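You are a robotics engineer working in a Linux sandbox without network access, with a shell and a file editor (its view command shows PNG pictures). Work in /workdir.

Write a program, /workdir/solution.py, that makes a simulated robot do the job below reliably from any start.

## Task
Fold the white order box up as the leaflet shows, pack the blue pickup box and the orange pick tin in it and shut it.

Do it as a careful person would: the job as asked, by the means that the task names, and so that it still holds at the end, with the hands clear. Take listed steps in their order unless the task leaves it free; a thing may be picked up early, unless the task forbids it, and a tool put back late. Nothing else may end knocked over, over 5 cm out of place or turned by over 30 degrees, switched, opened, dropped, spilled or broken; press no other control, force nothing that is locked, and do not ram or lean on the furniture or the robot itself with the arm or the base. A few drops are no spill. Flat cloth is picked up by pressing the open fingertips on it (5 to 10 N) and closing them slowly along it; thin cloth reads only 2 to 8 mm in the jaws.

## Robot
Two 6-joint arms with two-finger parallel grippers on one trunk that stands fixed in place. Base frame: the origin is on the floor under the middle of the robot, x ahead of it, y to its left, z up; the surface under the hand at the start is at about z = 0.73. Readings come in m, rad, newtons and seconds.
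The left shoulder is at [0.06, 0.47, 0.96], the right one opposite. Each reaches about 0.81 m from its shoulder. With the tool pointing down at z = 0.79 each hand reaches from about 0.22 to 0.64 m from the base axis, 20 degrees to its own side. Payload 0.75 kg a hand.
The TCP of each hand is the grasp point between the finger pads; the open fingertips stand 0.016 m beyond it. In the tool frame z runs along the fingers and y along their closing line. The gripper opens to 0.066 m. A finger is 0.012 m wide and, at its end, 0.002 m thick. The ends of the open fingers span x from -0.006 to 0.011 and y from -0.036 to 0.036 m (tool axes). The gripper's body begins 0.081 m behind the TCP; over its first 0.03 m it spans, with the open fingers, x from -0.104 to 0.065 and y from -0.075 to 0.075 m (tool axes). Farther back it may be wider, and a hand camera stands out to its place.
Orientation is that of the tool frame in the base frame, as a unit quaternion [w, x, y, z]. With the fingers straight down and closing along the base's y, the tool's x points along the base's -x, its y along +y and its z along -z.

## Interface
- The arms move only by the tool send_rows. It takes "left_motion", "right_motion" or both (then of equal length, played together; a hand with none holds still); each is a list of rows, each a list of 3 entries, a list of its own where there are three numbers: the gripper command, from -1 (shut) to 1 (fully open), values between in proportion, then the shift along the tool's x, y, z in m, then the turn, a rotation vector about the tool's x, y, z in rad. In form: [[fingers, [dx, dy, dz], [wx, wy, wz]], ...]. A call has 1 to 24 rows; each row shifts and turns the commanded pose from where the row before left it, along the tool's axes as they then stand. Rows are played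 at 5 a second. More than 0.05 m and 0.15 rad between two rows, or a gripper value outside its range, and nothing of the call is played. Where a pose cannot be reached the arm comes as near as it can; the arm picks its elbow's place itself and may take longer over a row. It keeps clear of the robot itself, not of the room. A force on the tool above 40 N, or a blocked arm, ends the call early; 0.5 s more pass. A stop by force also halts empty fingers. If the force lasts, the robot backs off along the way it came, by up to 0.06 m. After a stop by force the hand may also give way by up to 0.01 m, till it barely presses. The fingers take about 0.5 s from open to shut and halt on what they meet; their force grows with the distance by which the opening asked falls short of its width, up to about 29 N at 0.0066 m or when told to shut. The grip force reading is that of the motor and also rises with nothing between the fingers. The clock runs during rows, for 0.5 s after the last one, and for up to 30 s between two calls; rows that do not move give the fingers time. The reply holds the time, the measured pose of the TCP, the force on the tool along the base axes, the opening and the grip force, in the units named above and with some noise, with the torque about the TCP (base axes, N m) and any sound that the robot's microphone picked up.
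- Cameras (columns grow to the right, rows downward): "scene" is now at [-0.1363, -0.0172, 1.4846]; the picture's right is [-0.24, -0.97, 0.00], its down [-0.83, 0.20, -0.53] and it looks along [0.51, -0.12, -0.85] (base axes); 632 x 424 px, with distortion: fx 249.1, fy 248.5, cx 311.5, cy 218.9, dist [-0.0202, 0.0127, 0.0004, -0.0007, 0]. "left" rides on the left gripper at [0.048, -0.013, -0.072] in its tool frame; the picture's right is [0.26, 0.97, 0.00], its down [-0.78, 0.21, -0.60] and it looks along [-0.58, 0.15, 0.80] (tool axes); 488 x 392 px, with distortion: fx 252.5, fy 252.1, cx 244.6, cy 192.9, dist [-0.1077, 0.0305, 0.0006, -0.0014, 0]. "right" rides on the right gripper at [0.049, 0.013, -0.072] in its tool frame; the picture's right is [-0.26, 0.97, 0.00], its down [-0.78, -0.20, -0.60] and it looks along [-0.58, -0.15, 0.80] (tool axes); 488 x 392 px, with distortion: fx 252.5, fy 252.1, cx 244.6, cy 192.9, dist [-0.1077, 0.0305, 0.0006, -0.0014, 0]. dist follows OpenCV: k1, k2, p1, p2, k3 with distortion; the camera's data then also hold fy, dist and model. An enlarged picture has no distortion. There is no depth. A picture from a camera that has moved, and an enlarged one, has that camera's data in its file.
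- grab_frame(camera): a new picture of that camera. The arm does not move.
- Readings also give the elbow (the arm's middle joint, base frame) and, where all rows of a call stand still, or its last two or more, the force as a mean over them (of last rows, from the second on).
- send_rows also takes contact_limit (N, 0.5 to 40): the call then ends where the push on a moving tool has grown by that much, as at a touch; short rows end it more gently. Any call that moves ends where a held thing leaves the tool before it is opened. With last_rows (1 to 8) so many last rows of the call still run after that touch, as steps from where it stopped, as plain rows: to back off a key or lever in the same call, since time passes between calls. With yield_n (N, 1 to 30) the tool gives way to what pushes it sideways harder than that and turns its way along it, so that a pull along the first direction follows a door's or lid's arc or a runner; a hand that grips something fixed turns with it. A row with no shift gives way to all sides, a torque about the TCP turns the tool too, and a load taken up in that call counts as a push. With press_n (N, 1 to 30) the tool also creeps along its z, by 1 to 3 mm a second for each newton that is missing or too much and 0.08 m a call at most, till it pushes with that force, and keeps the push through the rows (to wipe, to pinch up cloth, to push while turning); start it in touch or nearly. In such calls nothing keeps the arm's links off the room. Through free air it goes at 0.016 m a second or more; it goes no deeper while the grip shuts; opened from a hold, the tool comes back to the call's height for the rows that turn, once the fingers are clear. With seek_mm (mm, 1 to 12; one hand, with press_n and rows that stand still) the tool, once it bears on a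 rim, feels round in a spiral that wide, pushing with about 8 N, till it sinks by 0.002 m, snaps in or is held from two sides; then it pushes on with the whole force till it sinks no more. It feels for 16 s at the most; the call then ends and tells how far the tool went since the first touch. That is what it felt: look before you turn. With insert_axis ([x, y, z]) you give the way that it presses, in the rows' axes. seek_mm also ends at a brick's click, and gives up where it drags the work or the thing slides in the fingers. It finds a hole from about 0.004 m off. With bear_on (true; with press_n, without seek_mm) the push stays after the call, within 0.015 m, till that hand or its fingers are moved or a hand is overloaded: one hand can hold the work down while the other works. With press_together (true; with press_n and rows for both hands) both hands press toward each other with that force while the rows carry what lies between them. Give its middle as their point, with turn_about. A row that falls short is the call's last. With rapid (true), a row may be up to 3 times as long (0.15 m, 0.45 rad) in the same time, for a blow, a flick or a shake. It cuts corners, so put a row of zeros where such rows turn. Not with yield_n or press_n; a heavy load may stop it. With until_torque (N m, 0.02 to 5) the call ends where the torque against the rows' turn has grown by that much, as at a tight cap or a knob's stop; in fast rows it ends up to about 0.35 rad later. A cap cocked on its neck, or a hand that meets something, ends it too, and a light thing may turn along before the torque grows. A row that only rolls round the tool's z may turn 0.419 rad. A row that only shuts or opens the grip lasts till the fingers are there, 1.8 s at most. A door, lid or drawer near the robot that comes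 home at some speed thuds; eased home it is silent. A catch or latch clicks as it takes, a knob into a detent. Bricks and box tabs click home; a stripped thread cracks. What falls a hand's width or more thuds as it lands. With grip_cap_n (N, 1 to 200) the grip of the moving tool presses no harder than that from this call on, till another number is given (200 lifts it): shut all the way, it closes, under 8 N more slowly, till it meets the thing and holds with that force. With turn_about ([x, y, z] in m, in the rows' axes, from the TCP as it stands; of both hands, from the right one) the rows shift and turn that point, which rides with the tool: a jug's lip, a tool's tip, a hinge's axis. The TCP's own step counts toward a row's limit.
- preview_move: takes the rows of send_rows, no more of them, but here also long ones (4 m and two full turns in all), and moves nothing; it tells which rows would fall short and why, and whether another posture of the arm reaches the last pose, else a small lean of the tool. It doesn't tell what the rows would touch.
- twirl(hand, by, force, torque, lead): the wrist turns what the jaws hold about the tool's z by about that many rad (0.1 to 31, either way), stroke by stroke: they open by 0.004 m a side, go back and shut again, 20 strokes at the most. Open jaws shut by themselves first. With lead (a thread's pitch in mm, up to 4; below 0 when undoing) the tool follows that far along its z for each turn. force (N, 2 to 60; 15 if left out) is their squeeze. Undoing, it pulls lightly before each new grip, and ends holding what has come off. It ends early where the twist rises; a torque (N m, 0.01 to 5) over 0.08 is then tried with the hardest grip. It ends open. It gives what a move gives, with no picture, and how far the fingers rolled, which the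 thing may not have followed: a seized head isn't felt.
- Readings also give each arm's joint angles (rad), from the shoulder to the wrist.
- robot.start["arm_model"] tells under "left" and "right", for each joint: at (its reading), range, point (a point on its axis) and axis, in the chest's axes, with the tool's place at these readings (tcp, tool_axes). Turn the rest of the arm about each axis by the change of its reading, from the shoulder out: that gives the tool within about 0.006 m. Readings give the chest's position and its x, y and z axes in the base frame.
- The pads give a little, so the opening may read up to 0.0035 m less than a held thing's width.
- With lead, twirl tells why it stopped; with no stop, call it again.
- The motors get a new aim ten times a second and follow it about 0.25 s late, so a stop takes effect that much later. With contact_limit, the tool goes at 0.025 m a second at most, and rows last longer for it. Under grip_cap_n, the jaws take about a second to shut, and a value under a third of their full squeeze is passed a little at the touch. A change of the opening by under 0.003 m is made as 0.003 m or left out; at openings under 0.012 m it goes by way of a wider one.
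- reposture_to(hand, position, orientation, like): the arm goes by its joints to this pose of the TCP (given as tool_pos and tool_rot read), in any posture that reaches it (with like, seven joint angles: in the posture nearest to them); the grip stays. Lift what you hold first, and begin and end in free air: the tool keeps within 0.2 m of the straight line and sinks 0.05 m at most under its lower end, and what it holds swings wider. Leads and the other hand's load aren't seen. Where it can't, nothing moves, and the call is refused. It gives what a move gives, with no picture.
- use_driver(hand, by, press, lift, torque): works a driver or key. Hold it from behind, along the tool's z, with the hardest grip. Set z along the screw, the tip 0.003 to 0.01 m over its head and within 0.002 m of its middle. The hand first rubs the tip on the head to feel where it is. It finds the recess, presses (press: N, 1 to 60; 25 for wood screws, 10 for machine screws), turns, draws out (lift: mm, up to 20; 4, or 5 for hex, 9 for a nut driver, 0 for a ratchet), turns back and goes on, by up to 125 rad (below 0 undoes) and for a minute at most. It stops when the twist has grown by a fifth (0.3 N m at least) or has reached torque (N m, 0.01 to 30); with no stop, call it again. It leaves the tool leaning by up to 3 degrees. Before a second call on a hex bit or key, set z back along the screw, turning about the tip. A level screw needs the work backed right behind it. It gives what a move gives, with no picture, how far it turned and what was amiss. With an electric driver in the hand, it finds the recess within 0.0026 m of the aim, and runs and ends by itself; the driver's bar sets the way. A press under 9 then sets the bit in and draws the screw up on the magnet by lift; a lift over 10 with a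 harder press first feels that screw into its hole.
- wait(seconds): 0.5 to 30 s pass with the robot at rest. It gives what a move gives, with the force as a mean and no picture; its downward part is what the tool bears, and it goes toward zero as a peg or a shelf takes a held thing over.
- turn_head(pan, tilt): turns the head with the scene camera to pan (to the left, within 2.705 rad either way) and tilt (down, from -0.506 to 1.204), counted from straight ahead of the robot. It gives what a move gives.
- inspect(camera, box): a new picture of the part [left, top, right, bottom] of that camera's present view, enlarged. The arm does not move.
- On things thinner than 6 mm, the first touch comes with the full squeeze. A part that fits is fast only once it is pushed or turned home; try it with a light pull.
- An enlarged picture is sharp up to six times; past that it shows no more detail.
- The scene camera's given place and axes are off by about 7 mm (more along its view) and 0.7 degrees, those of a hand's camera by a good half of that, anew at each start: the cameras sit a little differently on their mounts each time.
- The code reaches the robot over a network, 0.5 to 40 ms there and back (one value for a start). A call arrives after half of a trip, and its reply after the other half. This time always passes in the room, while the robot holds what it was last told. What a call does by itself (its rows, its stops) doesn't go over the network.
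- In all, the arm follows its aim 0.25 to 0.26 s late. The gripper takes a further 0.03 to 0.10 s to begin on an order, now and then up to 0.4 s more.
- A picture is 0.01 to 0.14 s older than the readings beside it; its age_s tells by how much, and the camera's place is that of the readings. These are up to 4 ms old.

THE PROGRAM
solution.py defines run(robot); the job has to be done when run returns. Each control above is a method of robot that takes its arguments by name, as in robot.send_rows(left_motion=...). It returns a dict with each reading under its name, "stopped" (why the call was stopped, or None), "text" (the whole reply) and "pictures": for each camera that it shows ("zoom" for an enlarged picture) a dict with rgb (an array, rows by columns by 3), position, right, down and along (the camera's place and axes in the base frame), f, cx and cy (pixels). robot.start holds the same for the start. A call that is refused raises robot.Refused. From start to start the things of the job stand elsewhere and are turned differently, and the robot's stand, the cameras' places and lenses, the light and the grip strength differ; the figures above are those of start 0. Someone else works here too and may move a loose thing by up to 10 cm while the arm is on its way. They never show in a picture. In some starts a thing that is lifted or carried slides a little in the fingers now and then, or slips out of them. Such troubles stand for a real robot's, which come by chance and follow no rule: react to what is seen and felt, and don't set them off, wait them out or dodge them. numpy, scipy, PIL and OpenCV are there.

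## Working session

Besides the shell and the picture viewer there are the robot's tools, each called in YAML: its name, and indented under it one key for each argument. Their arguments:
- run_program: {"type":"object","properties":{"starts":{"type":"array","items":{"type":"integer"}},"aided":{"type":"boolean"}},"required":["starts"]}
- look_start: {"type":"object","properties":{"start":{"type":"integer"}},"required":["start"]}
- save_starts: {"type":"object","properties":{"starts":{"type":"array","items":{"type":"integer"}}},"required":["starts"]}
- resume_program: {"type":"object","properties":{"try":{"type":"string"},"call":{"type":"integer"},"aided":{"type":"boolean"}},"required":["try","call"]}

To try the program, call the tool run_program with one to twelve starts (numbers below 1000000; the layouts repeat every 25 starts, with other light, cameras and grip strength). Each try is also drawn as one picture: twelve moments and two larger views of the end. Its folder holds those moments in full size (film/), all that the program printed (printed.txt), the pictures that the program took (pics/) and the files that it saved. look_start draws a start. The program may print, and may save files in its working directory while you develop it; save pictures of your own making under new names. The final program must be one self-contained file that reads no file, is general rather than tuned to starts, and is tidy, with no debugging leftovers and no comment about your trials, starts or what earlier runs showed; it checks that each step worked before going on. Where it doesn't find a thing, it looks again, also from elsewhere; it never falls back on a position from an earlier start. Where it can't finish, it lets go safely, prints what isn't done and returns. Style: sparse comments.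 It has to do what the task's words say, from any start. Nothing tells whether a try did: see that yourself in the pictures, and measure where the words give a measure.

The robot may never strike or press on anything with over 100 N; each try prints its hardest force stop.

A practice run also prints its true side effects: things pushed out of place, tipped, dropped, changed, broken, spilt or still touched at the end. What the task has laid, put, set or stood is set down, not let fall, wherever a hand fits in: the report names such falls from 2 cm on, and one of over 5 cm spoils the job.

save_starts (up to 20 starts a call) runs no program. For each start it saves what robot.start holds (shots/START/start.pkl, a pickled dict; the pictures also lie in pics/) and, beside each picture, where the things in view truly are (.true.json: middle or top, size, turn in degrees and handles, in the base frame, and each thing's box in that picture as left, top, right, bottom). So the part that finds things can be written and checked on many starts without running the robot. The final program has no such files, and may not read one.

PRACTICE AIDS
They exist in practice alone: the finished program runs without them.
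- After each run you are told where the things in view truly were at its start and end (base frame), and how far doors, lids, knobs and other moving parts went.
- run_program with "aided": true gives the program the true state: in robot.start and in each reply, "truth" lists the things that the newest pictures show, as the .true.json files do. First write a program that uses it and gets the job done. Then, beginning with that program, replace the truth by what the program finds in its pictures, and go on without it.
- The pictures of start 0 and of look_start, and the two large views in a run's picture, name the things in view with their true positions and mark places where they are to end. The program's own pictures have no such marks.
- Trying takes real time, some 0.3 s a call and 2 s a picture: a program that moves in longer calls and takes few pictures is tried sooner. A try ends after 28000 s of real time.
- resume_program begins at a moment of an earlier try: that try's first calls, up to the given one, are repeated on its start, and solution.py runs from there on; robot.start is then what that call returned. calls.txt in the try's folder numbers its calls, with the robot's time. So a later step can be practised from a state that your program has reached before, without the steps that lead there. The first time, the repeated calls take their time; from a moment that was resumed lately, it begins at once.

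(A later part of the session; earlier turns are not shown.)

```bash
cd /workdir; cat dev/lib.py dev/fold.py
```

```text
import numpy as np
import cv2
from scipy.spatial.transform import Rotation as Rot

X, Y, Z = np.eye(3)
DEG = np.pi / 180
TABLE = 0.73
TIP = 0.016
JAWS = 0.066
KP = np.array([77, 210, 190, 38, 60, 15])
EFFORT = np.array([3, 3, 3, 0.8, 1.2, 0.3])
LOW = np.array([-3.05, -1.81, 0.04, -3.05, -1.83, -3.05])
HIGH = np.array([3.05, 1.22, 3.10, 3.05, 2.19, 3.05])
UPPER, FORE, HAND, CRANK = 0.3058, 0.3, 0.216, 0.196
FLANGE = np.array([[0, 0, 1.0], [0, 1, 0], [-1, 0, 0]])
HULL = np.array([[x, y, z] for xs, y0, zs in (((-22, 22), 75, (-97, -124)), ((48, 65), 22, (-86, -108)),
                                              ((-50, -104), 30, (-121, -156)), ((-35, 35), 35, (-216, -250)))
                 for x in xs for y in (-y0, y0) for z in zs]) / 1000


class Failed(Exception):
    pass


def unit(v):
    return np.asarray(v, float) / np.linalg.norm(v)


def rotv(v):
    return cv2.Rodrigues(np.asarray(v, float))[0]


def logr(R):
    return Rot.from_matrix(R).as_rotvec()


def frame(z, y):
    z = unit(z)
    y = unit(y - np.dot(y, z) * z)
    return np.column_stack([np.cross(y, z), y, z])


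class Pose:
    """Point between the fingertips, tool axes, jaw opening, and the push wanted at a point of the tool."""

    def __init__(self, p, R, w=JAWS, F=(0, 0, 0), at=(0, 0, 0)):
        self.p, self.R, self.w = np.array(p, float), R, w
        self.F, self.at = np.array(F, float), np.array(at, float)

    def but(self, **changes):
        return Pose(**{**vars(self), **changes})

    def up(self, height):
        return self.but(p=self.p + height * Z, F=(0, 0, 0))

    def back(self, way):
        return self.but(p=self.p - way * self.R[:, 2], F=(0, 0, 0))

    def toward(self, other, t):
        mix = lambda a, b: a + (b - a) * t
        return Pose(mix(self.p, other.p), self.R @ rotv(logr(self.R.T @ other.R) * t), mix(self.w, other.w),
                    mix(self.F, other.F), mix(self.at, other.at))


class Arm:
    def __init__(self, name, start):
        self.name = name
        self.side = 1 if name == 'left' else -1
        self.shoulder = np.array([0.06, 0.47 * self.side, 0.96])
        self.trim = np.array([0, -0.004, -0.001, 0.007, -0.002, -0.003])
        self.q = np.zeros(6)
        self.read(start)
        self.settle(self.opening)

    def read(self, reply):
        get = lambda key: np.array(reply[f'{self.name}_{key}'])
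        self.R = Rot.from_quat(np.roll(get('tool_rot'), -1)).as_matrix()
        self.tip = get('tool_pos') + TIP * self.R[:, 2]
        self.force, self.torque = get('wrist_force'), get('torque')
        self.opening, self.squeeze = float(get('opening')), float(get('grasp_force'))
        q = self.ik(self.tip, self.R)[0]
        self.went, self.q = np.clip((q - self.q) / 0.006, -1, 1), q

    def settle(self, w):
        """The commanded pose is the measured one."""
        self.cmd = self.aim = Pose(self.tip, self.R, w)
        self.qa, self.easy, self.band = self.q, self.q, np.zeros(6)
        self.slack, self.run, self.load, self.bias = np.zeros((4, 6))

    def fk(self, q):
        R, p, axes, points = np.eye(3), self.shoulder, [], []
        links = (0 * X, UPPER * (X * np.sin(CRANK) + Z * np.cos(CRANK)), 0 * X, FORE * X, 0 * X, HAND * X)
        for axis, angle, link in zip((Z, Y, Y, X, Y, X), q - [0, 0, np.pi / 2, 0, 0, 0], links):
            axes.append(R @ axis)
            points.append(p)
            R = R @ rotv(axis * angle)
            p = p + R @ link
        return p, R @ FLANGE, np.vstack([np.cross(axes, p - np.array(points)).T, np.array(axes).T])

    def ik(self, p, R):
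        d = p - HAND * R[:, 2] - self.shoulder
        reach = np.linalg.norm(d)
        far = np.clip(reach, 0.05, UPPER + FORE - 1e-4)
        yaw, rise = np.arctan2(d[1], d[0]), np.arcsin(d[2] / reach)
        corner = lambda a, b: np.arccos((a * a + far * far - b * b) / (2 * a * far))
        shoulder, slope = np.pi / 2 - rise - corner(UPPER, FORE) - CRANK, corner(FORE, UPPER) - rise
        M = (rotv(Z * yaw) @ rotv(Y * slope)).T @ R @ FLANGE.T
        return np.array([yaw, shoulder, slope + np.pi / 2 - shoulder, np.arctan2(M[1, 0], -M[2, 0]),
                         np.arccos(np.clip(M[0, 0], -1, 1)), np.arctan2(M[0, 1], M[0, 2])]), reach

    def room(self, poses):
        """How comfortably the arm gets through these poses: under 0 it doesn't, 1 is ample."""
        worst, before = 1.0, None
        for pose in poses:
            q, reach = self.ik(pose.p, pose.R)
            hull = pose.p + HULL @ pose.R.T
            plate = np.maximum(hull[:, 0] - 0.205, hull[:, 2] - 0.84).min()
            worst = min(worst, (0.592 - reach) / 0.05, (reach - 0.17) / 0.05, (np.minimum(q - LOW, HIGH - q).min() - 0.05) / 0.3,
                        (q[4] - 0.25) / 0.4, plate / 0.02, -1 if before is not None and np.abs(q - before).max() > 2.5 else 1)
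            before = q
        return worst

    def row(self, pose):
        """One row to the pose, with what the soft joints need on top for their friction and for the push."""
        q, reach = self.ik(pose.p, pose.R)
        far = reach - 0.45
        band = np.array([4.2, 11 + 28 * far, 5.2, 1.5, 1.5, 2]) / 1000
        sag = np.array([0, -55 * far, 44 * far + 220 * far ** 2, 0, 0, 0]) / 1000
        load = self.fk(q)[2].T @ np.r_[pose.F, np.cross(pose.R @ pose.at, pose.F)] / KP
        self.slack = np.clip(self.slack + (q - self.qa + load - self.load) / 0.002, -1, 1)
        self.run = np.where(self.run * (q - self.qa) < 0, 0, self.run) + q - self.qa
        self.qa, self.load, self.aim, self.band = q, load, pose, band
        self.easy = q + band * self.slack + load + self.bias
        was, self.cmd = self.cmd, Pose(*self.fk(q + band * self.slack + sag + self.trim + load + self.bias)[:2])
        shift = was.R.T @ (self.cmd.back(TIP).p - was.back(TIP).p)
        return [float(np.clip(2 * pose.w / JAWS - 1, -1, 1)), shift.tolist(), logr(was.R.T @ self.cmd.R).tolist()]

    def push(self):
        """The force that the tool puts on the work, from how far the joints are held back; smooth joints count most."""
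        J = self.fk(self.q)[2]
        J = J[:3] + np.cross(J[3:].T, self.R @ self.aim.at).T
        doubt = KP * (0.004 + self.band * (1 - np.abs(self.went)))
        return np.linalg.lstsq(J.T / doubt[:, None], KP * (self.easy - self.q - self.band * self.went) / doubt, rcond=None)[0]

    def learn(self):
        moved = np.abs(self.run) > 0.012
        change = 0.6 * (moved | (np.arange(6) > 2)) * np.clip(self.qa - self.q, -0.015, 0.015)
        self.trim, self.easy = self.trim + change, self.easy - change
        self.qa = self.q

    def lean_in(self):
        """Push harder where the work holds the hand back."""
        self.bias = np.clip(self.bias + 0.6 * (self.qa - self.q), -EFFORT / KP, EFFORT / KP)

    def route(self, goal, height):
        """Over to the goal by the joints, with the fingertips at least this high."""
        ends = [e.up(max(0, height - e.p[2])) for e in (self.aim, goal)]
        qs = [self.ik(e.p, e.R)[0] for e in ends]
        count = int(max(np.abs(qs[1] - qs[0]).max() / 0.12, np.linalg.norm(ends[1].p - ends[0].p) / 0.036)) + 1
        way = []
        for t in np.linspace(0, 1, count + 1):
            pose = Pose(*self.fk(qs[0] + (qs[1] - qs[0]) * t)[:2], ends[0].toward(ends[1], t).w)
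            way.append(pose.up(max(0, height - pose.p[2])))
        return way + [goal]


class Motion:
    def __init__(self, robot):
        self.robot = robot
        self.left, self.right = self.arms = [Arm(name, robot.start) for name in ('left', 'right')]

    def take(self, reply):
        for arm in self.arms:
            arm.read(reply)
        self.reply = reply
        return reply

    def move(self, ways, step=0.035, turn=0.125, free=False, **options):
        rows = {}
        for arm, way in ways.items():
            rows[arm], a = [], arm.aim
            for b in way:
                count = int(np.ceil(max(np.linalg.norm(b.p - a.p) / step, np.linalg.norm(logr(a.R.T @ b.R)) / turn,
                                        np.linalg.norm(b.F - a.F) / 4, 1) - 1e-6))
                rows[arm] += [a.toward(b, (i + 1) / count) for i in range(count)]
                a = b
        length = max(map(len, rows.values()))
        for first in range(0, length, 24):
            call = {arm.name + '_motion': [arm.row(poses[min(i, len(poses) - 1)]) for i in range(first, min(first + 24, length))]
                    for arm, poses in rows.items()}
            text = self.robot.preview_move(**call)['text']
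            if 'would fall short' in text:
                raise Failed(text)
            reply = self.take(self.robot.send_rows(**call, **options))
            if reply['stopped']:
                for arm in self.arms:
                    arm.settle(arm.aim.w)
                raise Failed(reply['stopped'])
        if free:
            for arm in ways:
                arm.learn()
        return True

    def go(self, arm, *way, **options):
        return self.move({arm: way}, **options)

    def travel(self, arm, goal, height=TABLE + 0.085):
        return self.go(arm, *arm.route(goal, height), goal, free=True)
MM = 0.001
# name: middle of the crease, way out from it, width, length (mm, box frame)
FLAPS = {'left side': ((-91.5, 0), (-1, 0), 50.3, 190), 'right side': ((91.5, 0), (1, 0), 50.3, 190),
         'lid flap': ((0, 328), (0, 1), 42, 166), 'front wall': ((0, -98.3), (0, -1), 103.7, 183)}


def sin(degrees):
    return np.sin(degrees * DEG)


def cos(degrees):
    return np.cos(degrees * DEG)


def moment(angle, rest=0.0):
    """What a crease of 190 mm takes to hold at this angle (N mm)."""
    return 230 * np.clip((angle - rest) / (rest * 2 / 3 + 13.5), 0, 1)


class Box:
    def __init__(self, c, yaw, angles=None):
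        self.c, self.yaw, self.B = np.array([c[0], c[1], TABLE]), yaw, rotv(Z * yaw)
        self.angles = dict(angles or {})

    def at(self, u, v, z=0.0):
        return self.c + self.B @ np.array([u, v, z]) * MM


class Crease:
    """A crease that lies on the table, and a hand set to it that leans toward its shoulder."""

    def __init__(self, box, name, arm, along=0.0, lean=30):
        (u, v), out, self.width, self.length = FLAPS[name]
        self.name = name
        self.n = box.B @ np.array([*out, 0.0])
        self.a = np.cross(Z, self.n)
        self.a *= np.sign(self.a @ (arm.shoulder - box.at(u, v)))
        self.o = box.at(u, v) + self.a * along * MM
        self.flip = np.sign(np.cross(Z, self.n) @ self.a)
        self.lean = lean

    def tip(self, out, z, w, push=(0, 0), tilt=12, lean=None):
        """The outer fingertip so far outside the crease and above the table; a tilt raises the inner one."""
        lean = self.lean if lean is None else lean
        across = cos(tilt) * self.n - sin(tilt) * Z
        back = cos(lean) * (cos(tilt) * Z + sin(tilt) * self.n) + sin(lean) * self.a
        p = self.o + (self.n * out + Z * (z + 5 * sin(lean))) * MM - across * w / 2
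        return Pose(p, frame(-back, self.flip * across), w, push[0] * self.n + push[1] * Z, self.flip * Y * w / 2)

    def bend(self, angle, depth, w, rest=0.0, squeeze=0.0, tilt=12):
        """The finger holds the flap at this angle, its tip so far past the flap's edge."""
        along, normal = np.array([cos(angle), sin(angle)]), np.array([-sin(angle), cos(angle)])
        slope = min(tilt + 5, 90 - angle)
        tip = self.width * along - 1.5 * normal + [0, 1.5] - depth * np.array([sin(slope), cos(slope)])
        lever = self.width - depth * (slope < tilt + 5)
        push = moment(angle, rest) * self.length / 190 / lever * normal - squeeze * along
        return self.tip(tip[0], max(tip[1], 0), w, push, tilt)

    def anchor(self, arm):
        """Take the crease's place from where the fingertip has met the work."""
        at = arm.aim.at
        self.o = self.o + arm.tip + arm.R @ at - arm.aim.p - arm.aim.R @ at

    def felt(self, arm):
        """Where the outer fingertip is: outside the crease and above the table."""
        d = (arm.tip + arm.R @ (self.flip * Y) * arm.opening / 2 - self.o) / MM
        return np.array([d @ self.n, d[2] - 5 * sin(self.lean)])


class Folder(Motion):
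    def finger(self, arm, p, least=0, out=None, reach=0.565):
        """Shut fingers set on a point, leaning toward their shoulder as far as the reach asks."""
        out = unit((p - arm.shoulder) * [1, 1, 0]) if out is None else out
        for lean in np.arange(least, 60, 2) * DEG:
            z = out * np.sin(lean) - Z * np.cos(lean)
            if np.linalg.norm(p - HAND * z - arm.shoulder) < reach:
                break
        return Pose(p + Z * 0.005 * np.sin(lean), frame(z, np.cross(Z, out)), 0.0)

    def shift(self, box, goal, spots):
        """Slide the blank to the goal under two fingers."""
        stages = [Box(box.c + (goal.c - box.c) * t, box.yaw + (goal.yaw - box.yaw) * t) for t in np.linspace(0, 1, 4)]
        ways = {}
        for arm, choice in zip(self.arms, spots):
            tracks = [[self.finger(arm, b.at(u, v, 3)) for b in stages] for u, v in choice]
            ways[arm] = max(tracks, key=lambda way: min(arm.room(way), 0.3))
        self.move({arm: arm.route(way[0].up(0.015), TABLE + 0.1) for arm, way in ways.items()}, free=True)
        self.move({arm: [way[0]] + [p.but(F=-9 * Z) for p in way + way[-1:] * 2] + [way[-1], way[-1].up(0.015)]
                   for arm, way in ways.items()}, step=0.012)
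        self.move({arm: [way[-1].up(0.08)] for arm, way in ways.items()})
```

```bash
cd /workdir; cat dev/steps.py dev/aid.py dev/job.py dev/g7.py dev/g9.py mk.sh
```

```text
class Sides(Folder):
    def hold(self, arm, p, press=17, lean=22, out=None):
        """Bring shut fingers over a point; gives the pose that presses on it."""
        return self.finger(arm, p, lean, out).but(F=-press * Z)

    def against(self, arm, way, other, hold, **options):
        """Move one hand while the other holds the work against its push."""
        return self.move({arm: way, other: [hold.but(F=hold.F - 0.6 * p.F * [1, 1, 0]) for p in way]}, **options)

    def engage(self, arm, c, rest, w, other, hold, push):
        """Pin the blank with one hand; slide a fingertip of the other along the table to the flap's edge."""
        edge = c.width * (cos(rest) - 0.3 * sin(rest))
        away = c.width + 10
        self.move({arm: arm.route(c.tip(away, 30, w), TABLE + 0.09), other: other.route(hold.up(0.03), TABLE + 0.09)}, free=True)
        self.move({arm: [c.tip(away, 12, w)], other: [hold.up(0.012)]}, free=True, step=0.008)
        self.move({arm: [c.tip(away, 0, w), c.tip(away, 0, w, (0, -5))], other: [hold.up(0), hold]}, step=0.005)
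        self.against(arm, [c.tip(edge + 5, 0, w, (-3, -4)), c.tip(edge, 0, w, (-6, -4)), c.tip(edge, 0, w, (-push, -4))], other, hold)
        self.note('engaged', c, arm)
        c.anchor(arm)
        return edge

    def pry(self, c, rest, inside, arm, other, hold, push):
        """Break in a crease that lies this far inside the flap's own, by lifting the blank at the flap's edge."""
        w = 0.05
        span = inside + self.engage(arm, c, rest, w, other, hold, push)
        need = 270 / span
        lift = lambda t: c.tip(span * cos(t) - inside, span * sin(t), w, (-push * cos(t) - need * sin(t), need * cos(t) - push * sin(t)))
        self.against(arm, [lift(t) for t in (1.5, 4, 7, 11, 16, 21, 26, 31, 36, 37)], other, hold)
        self.note('pried', c, arm, 'wall top', 'inner wall')
        self.against(arm, [lift(t) for t in (30, 22, 14, 8, 4)], other, hold)
        self.against(arm, [c.tip(c.width, 15, w), c.tip(c.width + 15, 15, w)], other, hold)
        self.move({arm: [arm.aim.up(0.06)], other: [hold.up(0), hold.up(0.08)]})

    def pry_side(self, box, name, arm, other):
        rest = box.angles[name]
        hold = self.hold(other, box.at(-120 * np.sign(FLAPS[name][0][0]), 0, 3))
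        self.pry(Crease(box, name, arm, 0, 22), rest, 183, arm, other, hold, 10 if rest < 4 else 6)

    def sweep(self, box, name, arm, other, top=145):
        """Fold a side in, far enough over for it to spring back upright."""
        c, w, rest = Crease(box, name, arm, 20), 0.036, box.angles[name]
        hold = self.hold(other, box.at(-35 * np.sign(FLAPS[name][0][0]), 20 * other.side, 3))
        self.engage(arm, c, rest, w, other, hold, 7)
        for pair in np.reshape(np.r_[rest + 6, rest + 14, np.linspace(rest + 24, top, 11), top], (-1, 2)):
            way = [c.bend(t, min(15, c.width * sin(rest) + 0.3 * (t - rest)), w, rest, 8 * cos(min(1.2 * t, 90))) for t in pair]
            self.against(arm, way, other, hold)
            arm.lean_in()
        self.note('swept', c, arm)
        arm.bias = np.zeros(6)
        self.against(arm, [c.bend(t, 15, w, 75) for t in np.linspace(top - 10, 68, 5)] + [c.tip(26, 70, w)], other, hold)
        self.move({arm: [arm.aim.up(0.02)], other: [hold.up(0), hold.up(0.09)]})

    def ear(self, box, s, e, lean, top=142):
        """The way of a shut hand that takes an ear round by its free end; s and e tell its corner."""
        def pose(angle, push=1.3):
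            late = np.clip(angle / 90, 0, 1)
            R = frame([s * sin(20 * late), -e * sin(lean), -cos(lean)], X * e)
            r = (56 - 0.33 * lean) * (1 - late) + 38 * late
            p = box.at(s * (99.5 - r * sin(angle)), -1.8 + e * (93.2 + r * cos(angle)), 27)
            return Pose(p, box.B @ R, 0.0, box.B @ [-s * cos(angle), -e * sin(angle), 0] * push)
        return [pose(-36, 0)] + [pose(t) for t in np.linspace(-10, top, 11)] + [pose(top)] * 2, [pose(115, 0.5), pose(80, 0), pose(50, 0)]

    def ears(self, box, e, arm, other):
        hold = self.hold(other, box.at(8, -75 if e > 0 else 62, 3), 15, 32, box.B @ Y * e)
        for s in (1, -1):
            way, back = max((self.ear(box, s, e, lean) for lean in (30, 20, 10, 38, 45)), key=lambda ways: min(arm.room(ways[0]), 0.3))
            name = ('left ' if s < 0 else 'right ') + ('back' if e > 0 else 'front') + ' ear'
            if s > 0:
                self.move({arm: arm.route(way[0].up(0.045), TABLE + 0.09), other: other.route(hold.up(0.012), TABLE + 0.09)}, free=True)
                self.move({arm: way[:1], other: [hold.up(0), hold]}, step=0.015)
            else:
                self.go(arm, *arm.route(way[0], TABLE + 0.085))
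            self.go(arm, *way)
            self.note('round', None, None, name, name.split()[0] + ' side')
            self.go(arm, *back, back[-1].up(0.06))
            self.note('rest', None, None, name, name.split()[0] + ' side')
        self.go(other, hold.up(0), hold.up(0.09))

    def tip_tray(self, box, arm, other):
        """Break in the front crease: the front wall is pinned and the tray is tipped by its near side."""
        hold = self.hold(other, box.at(0, -120, 3), 17, 30, box.B @ Y)
        R, hinge = frame(box.B @ [0, -sin(30), -cos(30)], box.B @ X), box.at(0, -98.3, 1.5)
        take = Pose(box.at(-92.5, 30, 31), R)

        def tipped(angle, w=0.0):
            Q = rotv(box.B @ X * angle * DEG)
            return Pose(hinge + Q @ (take.p - hinge), Q @ R, w, Q @ Z * 2.2 * (angle > 0))
        self.move({arm: arm.route(take.back(0.04), TABLE + 0.09), other: other.route(hold.up(0.012), TABLE + 0.09)}, free=True)
        self.move({arm: [take, take], other: [hold.up(0), hold]}, step=0.015)
        self.go(arm, *[take.but(w=w) for w in (0.04, 0.02, 0, 0, 0)])
        self.note('gripped %.1f' % (arm.opening * 1000), None, None, 'left side', 'front wall')
        self.go(arm, *[tipped(t) for t in np.linspace(5, 38, 8)], tipped(38))
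        self.note('tipped', None, None, 'left side', 'front wall', 'back wall')
        self.go(arm, *[tipped(t) for t in np.linspace(32, 0, 6)], *[take.but(w=w) for w in (0, 0.03, JAWS, JAWS)], take.back(0.06))
        self.go(other, hold.up(0), hold.up(0.06))

    def roll(self, box, arm, other):
        """Stand the front wall up and roll its inner wall over the ears."""
        c = Crease(box, 'front wall', arm, 0, 20)
        hold = self.hold(other, box.at(0, 55, 3), 17, 30, -box.B @ Y)

        def lead(out, z, tilt, w, push=(0, 0)):
            """The leading fingertip at this place; the other trails it."""
            pose = c.tip(out + w * cos(tilt), z - w * sin(tilt), w * MM, push, tilt, 22 * (1 - tilt / 45))
            return pose.but(at=-pose.at)

        def over(angle, r, tilt, w, need=6):
            return lead(-3 - 4 * min(angle / 135, 1) - r * sin(angle) + 2 * cos(angle), 53 + r * cos(angle) + 2 * sin(angle), tilt, w,
                        (-need * cos(angle), -need * sin(angle)))
        self.move({arm: arm.route(lead(122, 14, 45, 0), TABLE + 0.09), other: other.route(hold.up(0.012), TABLE + 0.09)}, free=True)
        self.move({arm: [lead(122, 3, 45, 0), lead(122, 3, 45, 0, (0, -3))], other: [hold.up(0), hold]}, step=0.005)
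        names = 'wall top', 'inner wall', 'left side', 'right side', 'left front ear', 'right front ear'
        arc = lambda t, r: lead(r * cos(t), r * sin(t) + 1.5, 45, 0, (-2.8 * sin(t), 2.8 * cos(t)))
        for tag, way in (('under', [lead(108, 3, 45, 0), lead(99, 4, 45, 0, (-3, 0))]), (30, [arc(10, 95), arc(20, 90), arc(30, 86)]), (60, [arc(45, 84), arc(60, 84)]), (90, [arc(75, 84), arc(90, 84)]),
                         (25, [over(10, 31, 45, 20), over(25, 31, 45, 40)]), (55, [over(40, 32, 45, 48), over(55, 32, 42, 48)]), (90, [over(72, 32, 35, 48), over(90, 32, 26, 46)]),
                         (120, [over(105, 32, 18, 43), over(120, 32, 12, 39)]), (150, [over(135, 32, 6, 33), over(150, 32, 2, 27)]), (180, [over(165, 33, 0, 18), over(180, 34, 0, 8, 0), over(180, 34, 0, 0, 0), over(180, 34, 0, 0, 0)])):
            self.against(arm, way, other, hold)
            self.note(tag, c, arm, *names); print('   ', round(arm.opening * 1000, 1), self.reply.get('sound'))
            if tag in (90, 120, 180): self.zoom(box, -60, 110)
        self.against(arm, [over(180, 34, 0, 24, 0).but(p=arm.aim.p)] * 2 + [arm.aim.but(w=0.024).up(0.06)], other, hold)
        self.go(other, hold.up(0), hold.up(0.09))
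        self.note('rolled', c, arm, *names)
np.set_printoptions(precision=3, suppress=True, linewidth=200)
def sync(m, arm, up=0.0):
    p = arm.tip - TIP * arm.R[:, 2] + Z * up; R = arm.R
    m.take(m.robot.reposture_to(hand=arm.name, position=p.tolist(), orientation=np.roll(Rot.from_matrix(R).as_quat(), 1).tolist()))
    arm.settle(arm.opening); arm.cmd = Pose(p + TIP * R[:, 2], R)
class Truth:
    def __init__(s, m):
        s.m = m; s.T = {}; take = m.take; s.add(m.robot.start)
        def t(r): s.add(r); return take(r)
        m.take = t
    def add(s, r):
        for t in r.get('truth', []): s.T[t['name'].replace('white order box ', '')] = t
    def look(s, cam='scene'):
        r = s.m.robot.grab_frame(camera=cam); s.add(r); return s.pose()
    def pose(s):
        c = np.array(s.T['inside']['top']); c[2] = TABLE
        l = np.array(s.T['back wall']['pivot']) - np.array(s.T['front wall']['pivot'])
        return c, rotv(Z * np.arctan2(-l[0], l[1]))
    def __getitem__(s, k): return s.T[k]['now'] if k in s.T else None
    def say(s, a, tag, *parts):
        c, B = s.pose()
        print(tag, *[s[p] for p in parts], f"w{a.opening*1000:.1f}/{a.squeeze}", 'M', (B.T @ a.torque).round(1), 'F', (B.T @ a.force).round(0).astype(int), 'e', (1000 * B.T @ (a.tip - a.aim.p)).round(0).astype(int), s.T['inside']['top'], round(np.degrees(logr(B)[2])))
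class Job(Sides):
    def __init__(s, robot):
        super().__init__(robot); s.T = Truth(s)
    def shift(s, box, goal, spots):
        super().shift(box, goal, spots); s.goal = goal
    def look(s, cam='scene'):
        if type(s.robot).__name__ == 'Mock' and hasattr(s, 'goal'):
            s.z = 0; return Box(s.goal.c, s.goal.yaw, {**{k: v['now'] for k, v in s.T.T.items() if 'now' in v}, **getattr(s, 'fake', {})})
        c, B = s.T.look(cam); s.z = s.T.T['inside']['top'][2]
        return Box(c, logr(B)[2], {k: v['now'] for k, v in s.T.T.items() if 'now' in v})
    def park(s, arm):
        s.travel(arm, s.finger(arm, np.array([0.33, -0.33 if arm is s.right else 0.47, 0.93])), 0.86)
    def zoom(s, box, v=0, size=150):
        pic = s.robot.grab_frame(camera='scene')['pictures']['scene']
        d = box.at(0, v, 20) - pic['position']; z = d @ pic['along']
        x, y = pic['cx'] + pic['f'] * (d @ pic['right']) / z, pic['cy'] + pic['f'] * (d @ pic['down']) / z
        s.T.add(s.robot.inspect(camera='scene', box=[int(x - size / 2), int(y - size / 3), int(x + size / 2), int(y + size / 3)]))
    def note(s, tag, c=None, arm=None, *names):
        b = s.look(); t = ''
        if c: F = arm.push(); t = f"{c.name} {b.angles.get(c.name)} at {c.felt(arm).round().astype(int)} F{np.round([F @ c.n, F @ c.a, F[2]]).astype(int)}"
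        print(tag, t, *[b.angles.get(n) for n in names], (b.c[:2] * 1000).round().astype(int), round(s.z * 1000 - 733), round(b.yaw / DEG))
        return b
def resumed(robot, c, yaw, **fake):
    j = Job(robot)
    if type(robot).__name__ == 'Mock':
        j.goal = Box(c, yaw * DEG); j.fake = {k.replace('_', ' '): v for k, v in fake.items()}
    else:
        for a in j.arms: sync(j, a, 0.005)
    return j
def guarded(f):
    def run(robot):
        try: f(robot)
        except Failed as e:
            import traceback
            print('FAILED', str(e)[:230], [f'{x.name}:{x.lineno}' for x in traceback.extract_tb(e.__traceback__)][1:-1])
    return run
def run(robot):
    j = Job(robot); box = j.look()
    spots = ([(0, 230), (30, 170), (40, 120)], [(0, -170), (-40, -170), (0, -125)])
    j.shift(box, Box((0.42, 0.10), 8 * DEG), spots)
    S = lambda: j.note('rest', None, None, 'left side', 'right side')
    j.pry_side(j.look(), 'left side', j.right, j.left)
    j.pry_side(S(), 'right side', j.left, j.right)
    j.sweep(S(), 'right side', j.left, j.right)
    j.sweep(S(), 'left side', j.right, j.left)
    j.fake = {'left side': 75, 'right side': 75}
    j.shift(S(), Box((0.38, 0.10), -2 * DEG), ([(0, 200)], [(0, -175)]))
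    j.ears(S(), 1, j.left, j.right)
    j.ears(S(), -1, j.right, j.left)
    box = S(); j.zoom(box)
    j.pry(Crease(box, 'front wall', j.right, 0, 10), 0, 0, j.right, j.left, j.hold(j.left, box.at(0, 0, 3), 17, 18), 8)
    j.roll(j.note('rest', None, None, 'front wall', 'wall top', 'inner wall'), j.right, j.left)
@guarded
def run(robot):
    j = resumed(robot, (0.401, 0.10), 2)
    j.tip_tray(j.look(), j.left, j.right)
    j.roll(j.note('rest', None, None, 'front wall', 'wall top', 'inner wall'), j.right, j.left)
cat dev/lib.py dev/fold.py dev/steps.py dev/aid.py dev/job.py "$@" > solution.py
```

resume_program:
  try: "041_start10"
  call: 154
  aided: true

```text
start 10: the program ran to its end; ended at 165 s after 65 calls; force stops 0; side effects: wj box inner is still touched; picture: runs/042_start10/film.png
truly, at the start (base frame, m): white order box middle [0.447, 0.113, 0.731], turned 2.0 degrees; blue pickup box middle [0.499, -0.257, 0.749], turned -179.0 degrees; white order box inside top [0.447, 0.115, 0.733], turned 2.0 degrees; orange pick tin middle [0.501, -0.17, 0.747], turned 173.0 degrees; white order box left side middle [0.33, 0.109, 0.731], turned to 0.0 degrees (shut 90.0, open 0.0); white order box inner wall middle [0.453, -0.065, 0.731], turned to 0.0 degrees (shut 90.0, open 0.0); order board middle [0.5, -0.215, 0.734], turned 178.0 degrees; white order box wall top middle [0.452, -0.037, 0.731], turned to -0.0 degrees (shut 90.0, open 0.0); white order box left front ear middle [0.335, -0.013, 0.731], turned to -0.0 degrees (shut 90.0, open 0.0); white order box left back ear middle [0.326, 0.23, 0.731], turned to 0.0 degrees (shut 90.0, open 0.0); white order box front wall middle [0.451, -0.009, 0.731], turned to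 -0.0 degrees (shut 90.0, open 0.0); white order box back wall middle [0.443, 0.235, 0.731], turned to -0.0 degrees (shut 90.0, open 0.0); white order box right front ear middle [0.568, -0.005, 0.731], turned to -0.0 degrees (shut 90.0, open 0.0); white order box left lid wing middle [0.332, 0.351, 0.731], turned to 0.0 degrees (shut 90.0, open 0.0); white order box right side middle [0.564, 0.117, 0.731], turned to 0.0 degrees (shut 90.0, open 0.0); white order box lid middle [0.438, 0.351, 0.731], turned to 0.0 degrees (shut 90.0, open 0.0)
truly, at the end (base frame, m): white order box middle [0.403, 0.101, 0.731], turned 3.0 degrees; blue pickup box middle [0.499, -0.257, 0.749], turned -179.0 degrees; white order box inside top [0.403, 0.103, 0.733], turned 3.0 degrees; orange pick tin middle [0.502, -0.17, 0.747], turned 173.0 degrees; white order box inner wall middle [0.407, 0.013, 0.796], turned to 6.5 degrees (shut 90.0, open 0.0); white order box wall top middle [0.409, -0.01, 0.78], turned to 71.3 degrees (shut 90.0, open 0.0); white order box front wall middle [0.408, -0.004, 0.755], turned to 68.8 degrees (shut 90.0, open 0.0); white order box left front ear middle [0.338, 0.003, 0.764], turned to 86.1 degrees (shut 90.0, open 0.0); white order box left back ear middle [0.326, 0.196, 0.763], turned to 78.6 degrees (shut 90.0, open 0.0); white order box right back ear middle [0.472, 0.206, 0.764], turned to 73.0 degrees (shut 90.0, open 0.0); white order box back wall middle [0.397, 0.223, 0.731], turned to -0.0 degrees (shut 90.0, open 0.0); white order box left side middle [0.305, 0.097, 0.756], turned to 74.0 degrees (shut 90.0, open 0.0); white order box right side middle [0.502, 0.106, 0.755], turned to 71.7 degrees (shut 90.0, open 0.0); white order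 box lid middle [0.392, 0.339, 0.731], turned to 0.0 degrees (shut 90.0, open 0.0); white order box left lid wing middle [0.285, 0.338, 0.732], turned to 1.3 degrees (shut 90.0, open 0.0); white order box right lid wing middle [0.498, 0.348, 0.732], turned to 1.3 degrees (shut 90.0, open 0.0)
truly, parts that move: white order box left side turns from 90 (shut) to 0 (open) degrees: 0 at the start, 0 to 90.5 on the way, 74 at the end; white order box inner wall turns from 90 (shut) to 0 (open) degrees: 0 at the start, 0 to 12.5 on the way, 6.5 at the end; white order box wall top turns from 90 (shut) to 0 (open) degrees: -0 at the start, -0 to 73.6 on the way, 71.3 at the end; white order box left front ear turns from 90 (shut) to 0 (open) degrees: -0 at the start, -1 to 155.3 on the way, 86.1 at the end; white order box left back ear turns from 90 (shut) to 0 (open) degrees: 0 at the start, -0.9 to 152.5 on the way, 78.6 at the end; white order box front wall turns from 90 (shut) to 0 (open) degrees: -0 at the start, -0 to 103.1 on the way, 68.8 at the end; white order box back wall turns from 90 (shut) to 0 (open) degrees: -0 at the start, -2.8 to -0 on the way, -0 at the end; white order box right front ear turns from 90 (shut) to 0 (open) degrees: -0 at the start, -1.1 to 152.4 on the way, 88.2 at the end
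gripped 1.9  90.5 0.0 [402 103] 0 2
tipped  89.9 37.0 -2.8 [403  82] 59 2
rest  7.9 1.3 0.0 [402 102] 0 2
under front wall 8.0 at [95  0] F[1 2 3] 1.0 0.0 73.9 66.6 80.3 73.1 [402 103] 0 2
    0.0 None
30 front wall 25.4 at [81 41] F[-3  1  1] 7.2 6.4 73.9 66.6 80.2 73.1 [403 103] 0 3
    0.0 None
60 front wall 51.7 at [45 71] F[-2  1  1] 8.5 7.3 73.9 66.6 80.2 73.1 [403 103] 0 3
    0.0 None
90 front wall 85.2 at [-2 79] F[1 1 2] 6.8 5.7 72.3 66.5 87.9 87.4 [403 103] 0 3
    0.0 None
25 front wall 96.8 at [10 45] F[-2  0  1] 9.1 6.9 71.7 66.5 114.6 106.7 [403 103] 0 3
    39.8 None
55 front wall 99.9 at [ 3 35] F[-3 -1 -5] 26.7 12.3 69.5 65.5 127.6 118.6 [403 103] 0 3
    48.4 None
90 front wall 103.0 at [ 0 37] F[ -2  -3 -10] 50.6 12.5 69.6 70.6 141.4 139.9 [403 103] 0 3
    46.4 None
120 front wall 103.1 at [-4 50] F[ -6  -8 -19] 52.8 12.5 70.7 71.6 143.6 143.0 [403 103] 0 3
    39.1 None
150 front wall 102.6 at [-14  58] F[  0  -7 -20] 55.1 12.5 71.7 72.3 145.2 144.8 [403 103] 0 3
    28.1 None
180 front wall 95.8 at [-37  57] F[  2  -3 -16] 73.5 9.0 81.6 81.8 152.8 152.4 [403 103] 0 3
    0.0 None
rolled front wall 68.8 at [ 0 80] F[2 1 3] 71.3 6.5 74.0 71.7 86.1 88.2 [403 103] 0 3
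```

```bash
cd /workdir; cat mont.py; python mont.py last zoom 0:6 600; ls runs/042_start10 runs/042_start10/pics | head -40
```

```text
import sys,glob,cv2,numpy as np
d=sorted(glob.glob('runs/*'))[-1] if sys.argv[1]=='last' else glob.glob('runs/%s*'%sys.argv[1])[0]
pat=sys.argv[2] if len(sys.argv)>2 else 'zoom'
f=sorted(x for x in glob.glob(d+'/pics/*.png') if any(p in x.split('/')[-1] for p in pat.split(',')) and '000_' not in x)
if len(sys.argv)>3: f=eval('f['+sys.argv[3]+']')
W=int(sys.argv[4]) if len(sys.argv)>4 else 520
ims=[]
for x in f:
    im=cv2.imread(x); im=cv2.resize(im,(W,int(W*0.7)),interpolation=cv2.INTER_AREA); im=(255*(im/255.)**0.8).astype(np.uint8)
    cv2.putText(im,x.split('/')[-1][:-4],(4,16),0,0.5,(0,255,255),1); ims.append(im)
n=min(len(ims),1600//W if len(ims)!=4 else 2)
while len(ims)%n: ims.append(ims[0]*0)
cv2.imwrite('v/m.png',np.vstack([np.hstack(ims[i:i+n]) for i in range(0,len(ims),n)])); print(d,len(f))
runs/042_start10 4
runs/042_start10:
calls.txt
film
film.png
pics
printed.txt
solution.py

runs/042_start10/pics:
180_scene.json
180_scene.png
187_scene.json
187_scene.png
190_scene.json
190_scene.png
195_scene.json
195_scene.png
202_scene.json
202_scene.png
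205_scene.json
205_scene.png
208_scene.json
208_scene.png
211_scene.json
211_scene.png
212_scene.json
212_scene.png
213_zoom.json
213_zoom.png
216_scene.json
216_scene.png
219_scene.json
219_scene.png
222_scene.json
222_scene.png
223_scene.json
223_scene.png
224_zoom.json
224_zoom.png
227_scene.json
```

View /workdir/v/m.png

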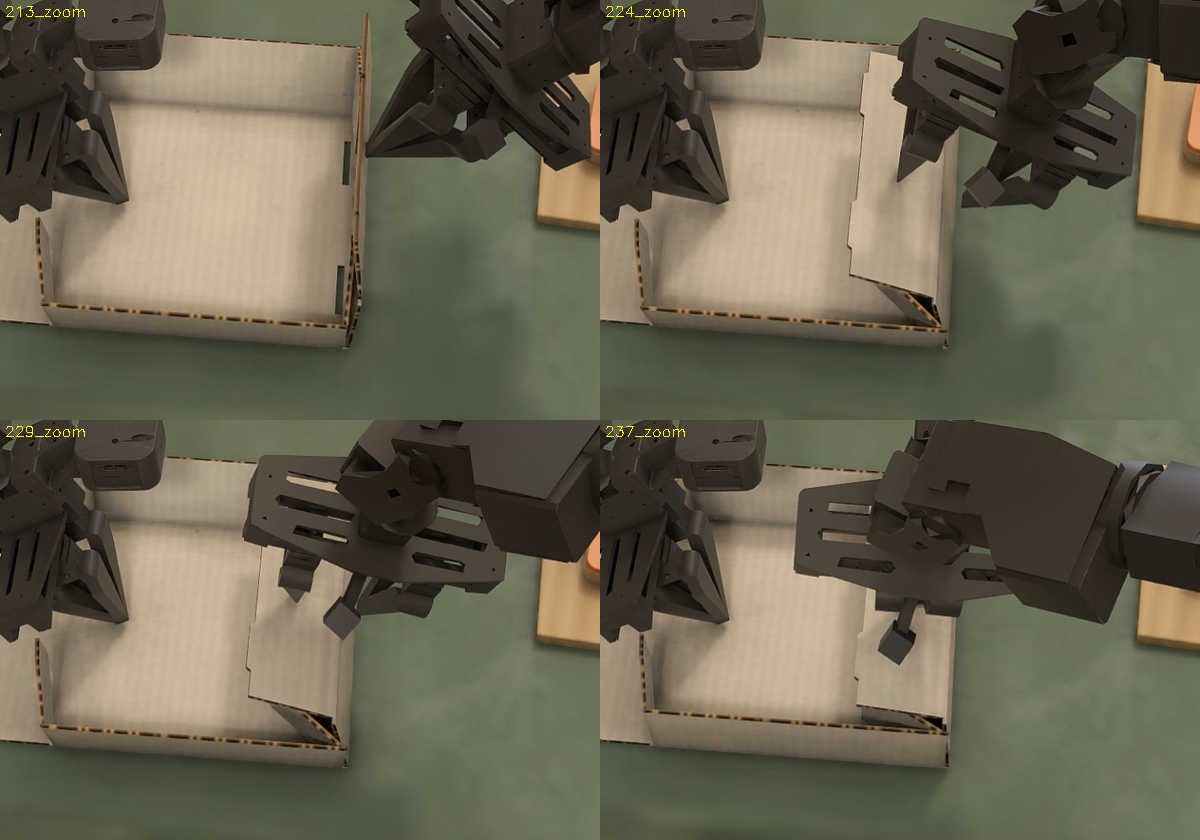

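View /workdir/runs/042_start10/film.png

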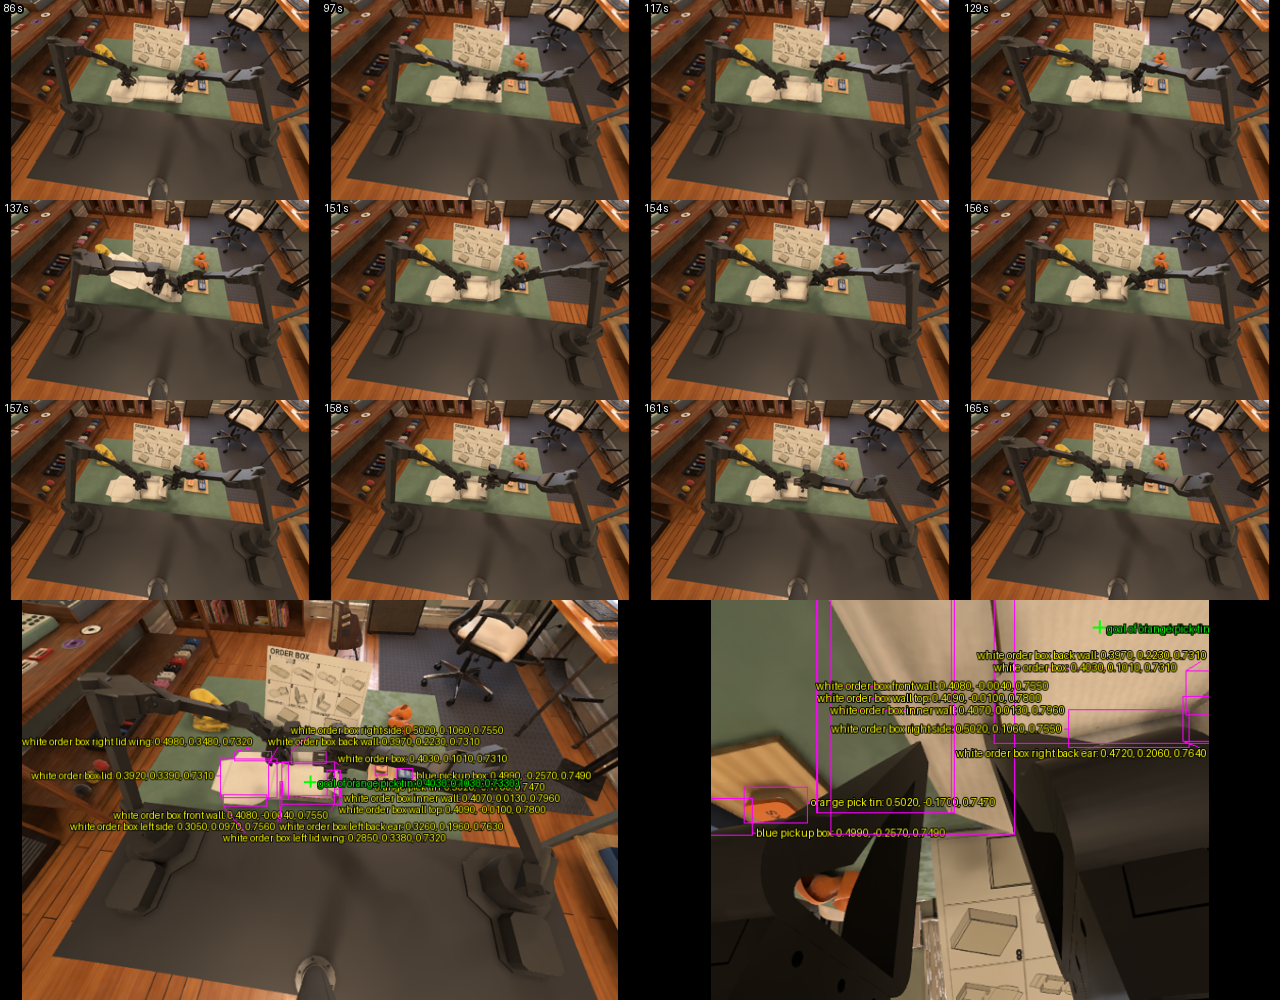

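```bash
cd /workdir; cat runs/035_start10/printed.txt | head -40; cat runs/036*/printed.txt | head -30; python mont.py 035 zoom 0:6 500; cat runs/037_start10/calls.txt | head -70 | cut -c1-90 | awk 'NR%3==0'
```

```text
engaged left side -0.0 at [53  1] F[-10   1   0] [418  91] 0 8
pried left side 6.0 at [  7 135] F[-10  -2 -10] [434  93] 51 8
rest  0.9 9.5 [419  91] 0 8
engaged right side 9.5 at [47  0] F[-4 -2 -5] [419  92] 0 8
pried right side 24.7 at [ -3 134] F[-5  0 -1] [404  89] 50 8
rest  8.8 13.5 [419  92] 0 8
engaged right side 12.9 at [46 -1] F[-6 -2 -6] [420  93] 0 8
28 right side 23.9 at [41  9] F[-6 -2 -2] [419  93] 0 8
49 right side 42.4 at [32 22] F[-4 -3 -2] [418  93] 0 9
71 right side 65.7 at [16 35] F[-3 -3 -1] [417  93] 0 9
93 right side 86.3 at [ 0 38] F[-5 -4 -4] [417  93] 0 9
115 right side 116.5 at [-19  33] F[-4 -3 -5] [417  93] 0 9
138 right side 134.6 at [-28  27] F[-2 -3 -8] [417  93] 0 9
160 right side 137.3 at [-26  23] F[  0  -4 -14] [417  93] 0 9
160 right side 141.3 at [-27  21] F[ -1  -3 -16] [417  93] 0 9
rest  8.8 76.2 [417  93] 0 9
engaged left side 8.7 at [52  2] F[-8 -1 -5] [417  93] 0 9
23 left side 13.4 at [47  4] F[-6  3  5] [417  93] 0 9
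44 left side 26.2 at [44 14] F[-5  6  8] [418  93] 0 9
67 left side 65.4 at [18 35] F[-2  8  8] [420  96] 0 9
91 left side 98.4 at [-8 44] F[-2  7  4] [420  96] 0 9
114 left side 115.7 at [-21  40] F[-3  4 -1] [420  96] 0 9
137 left side 135.0 at [-25  24] F[-3  1 -3] [420  96] 0 9
160 left side 143.8 at [-30  20] F[ -7  -8 -14] [421  97] 0 9
160 left side 151.6 at [-33  16] F[ -8  -8 -14] [421  98] 0 9
rest  79.9 76.0 [422  97] 0 9
engaged left side -0.0 at [51  1] F[-9  1 -1] [424 100] 0 6
pried left side 6.9 at [  9 131] F[-11  -3 -10] -0.0 0.0 [439 101] 50 6
rest  0.9 9.1 [424  99] 0 6
engaged right side 9.0 at [47 -1] F[-4 -2 -6] [424 100] 0 6
pried right side 22.6 at [ -1 134] F[-5  0 -2] -0.0 0.0 [408  98] 50 6
rest  9.0 12.9 [424 100] 0 6
engaged right side 11.2 at [46 -1] F[-6 -1 -6] [425 101] 0 6
swept right side 134.5 at [-26  27] F[-2 -3 -9] [424 101] 0 7
rest  9.0 68.9 [423 101] 0 7
engaged left side 8.9 at [52  1] F[-9 -2 -5] [424 101] 0 7
swept left side 136.7 at [-26  25] F[-3  0 -5] [425 102] 0 7
rest  70.3 68.9 [426 102] 0 7
rest  70.3 68.9 [390  96] 0 1
round  146.2 60.6 [390  96] 0 1
rest  74.8 60.6 [390  96] 0 1
round  146.7 70.5 [390  96] 0 1
rest  76.8 68.8 [390  96] 0 1
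rest  68.8 60.6 [390  96] 0 1
Traceback (most recent call last):
  File "solution.py", line 465, in run
    j.ears(S(), -1, j.right, j.left)
    ~~~~~~^^^^^^^^^^^^^^^^^^^^^^^^^^
  File "solution.py", line 373, in ears
    self.move({arm: arm.route(way[0].up(0.05), TABLE + 0.09), other: other.route(hold.up(0.012), TABLE + 0.09)}, free=True)
    ~~~~~~~~~^^^^^^^^^^^^^^^^^^^^^^^^^^^^^^^^^^^^^^^^^^^^^^^^^^^^^^^^^^^^^^^^^^^^^^^^^^^^^^^^^^^^^^^^^^^^^^^^^^^^^^^^^^^^^^
  File "solution.py", line 193, in move
3 3.2 s send_rows
6 7.5 s preview_move
9 8.5 s preview_move
12 13.2 s send_rows
15 15.4 s preview_move
18 16.6 s preview_move
21 19.4 s preview_move
24 22.5 s send_rows
27 24.7 s grab_frame
30 27.7 s preview_move
33 31.0 s send_rows
36 32.2 s grab_frame
39 35.0 s grab_frame
42 36.7 s preview_move
45 40.0 s send_rows
48 42.1 s send_rows
51 43.3 s preview_move
54 46.6 s send_rows
57 47.7 s send_rows
60 48.9 s preview_move
63 50.8 s send_rows
66 51.8 s preview_move
69 53.8 s send_rowsTraceback (most recent call last):
  File "/workdir/mont.py", line 12, in <module>
    while len(ims)%n: ims.append(ims[0]*0)
          ~~~~~~~~^~
ZeroDivisionError: integer modulo by zero
```

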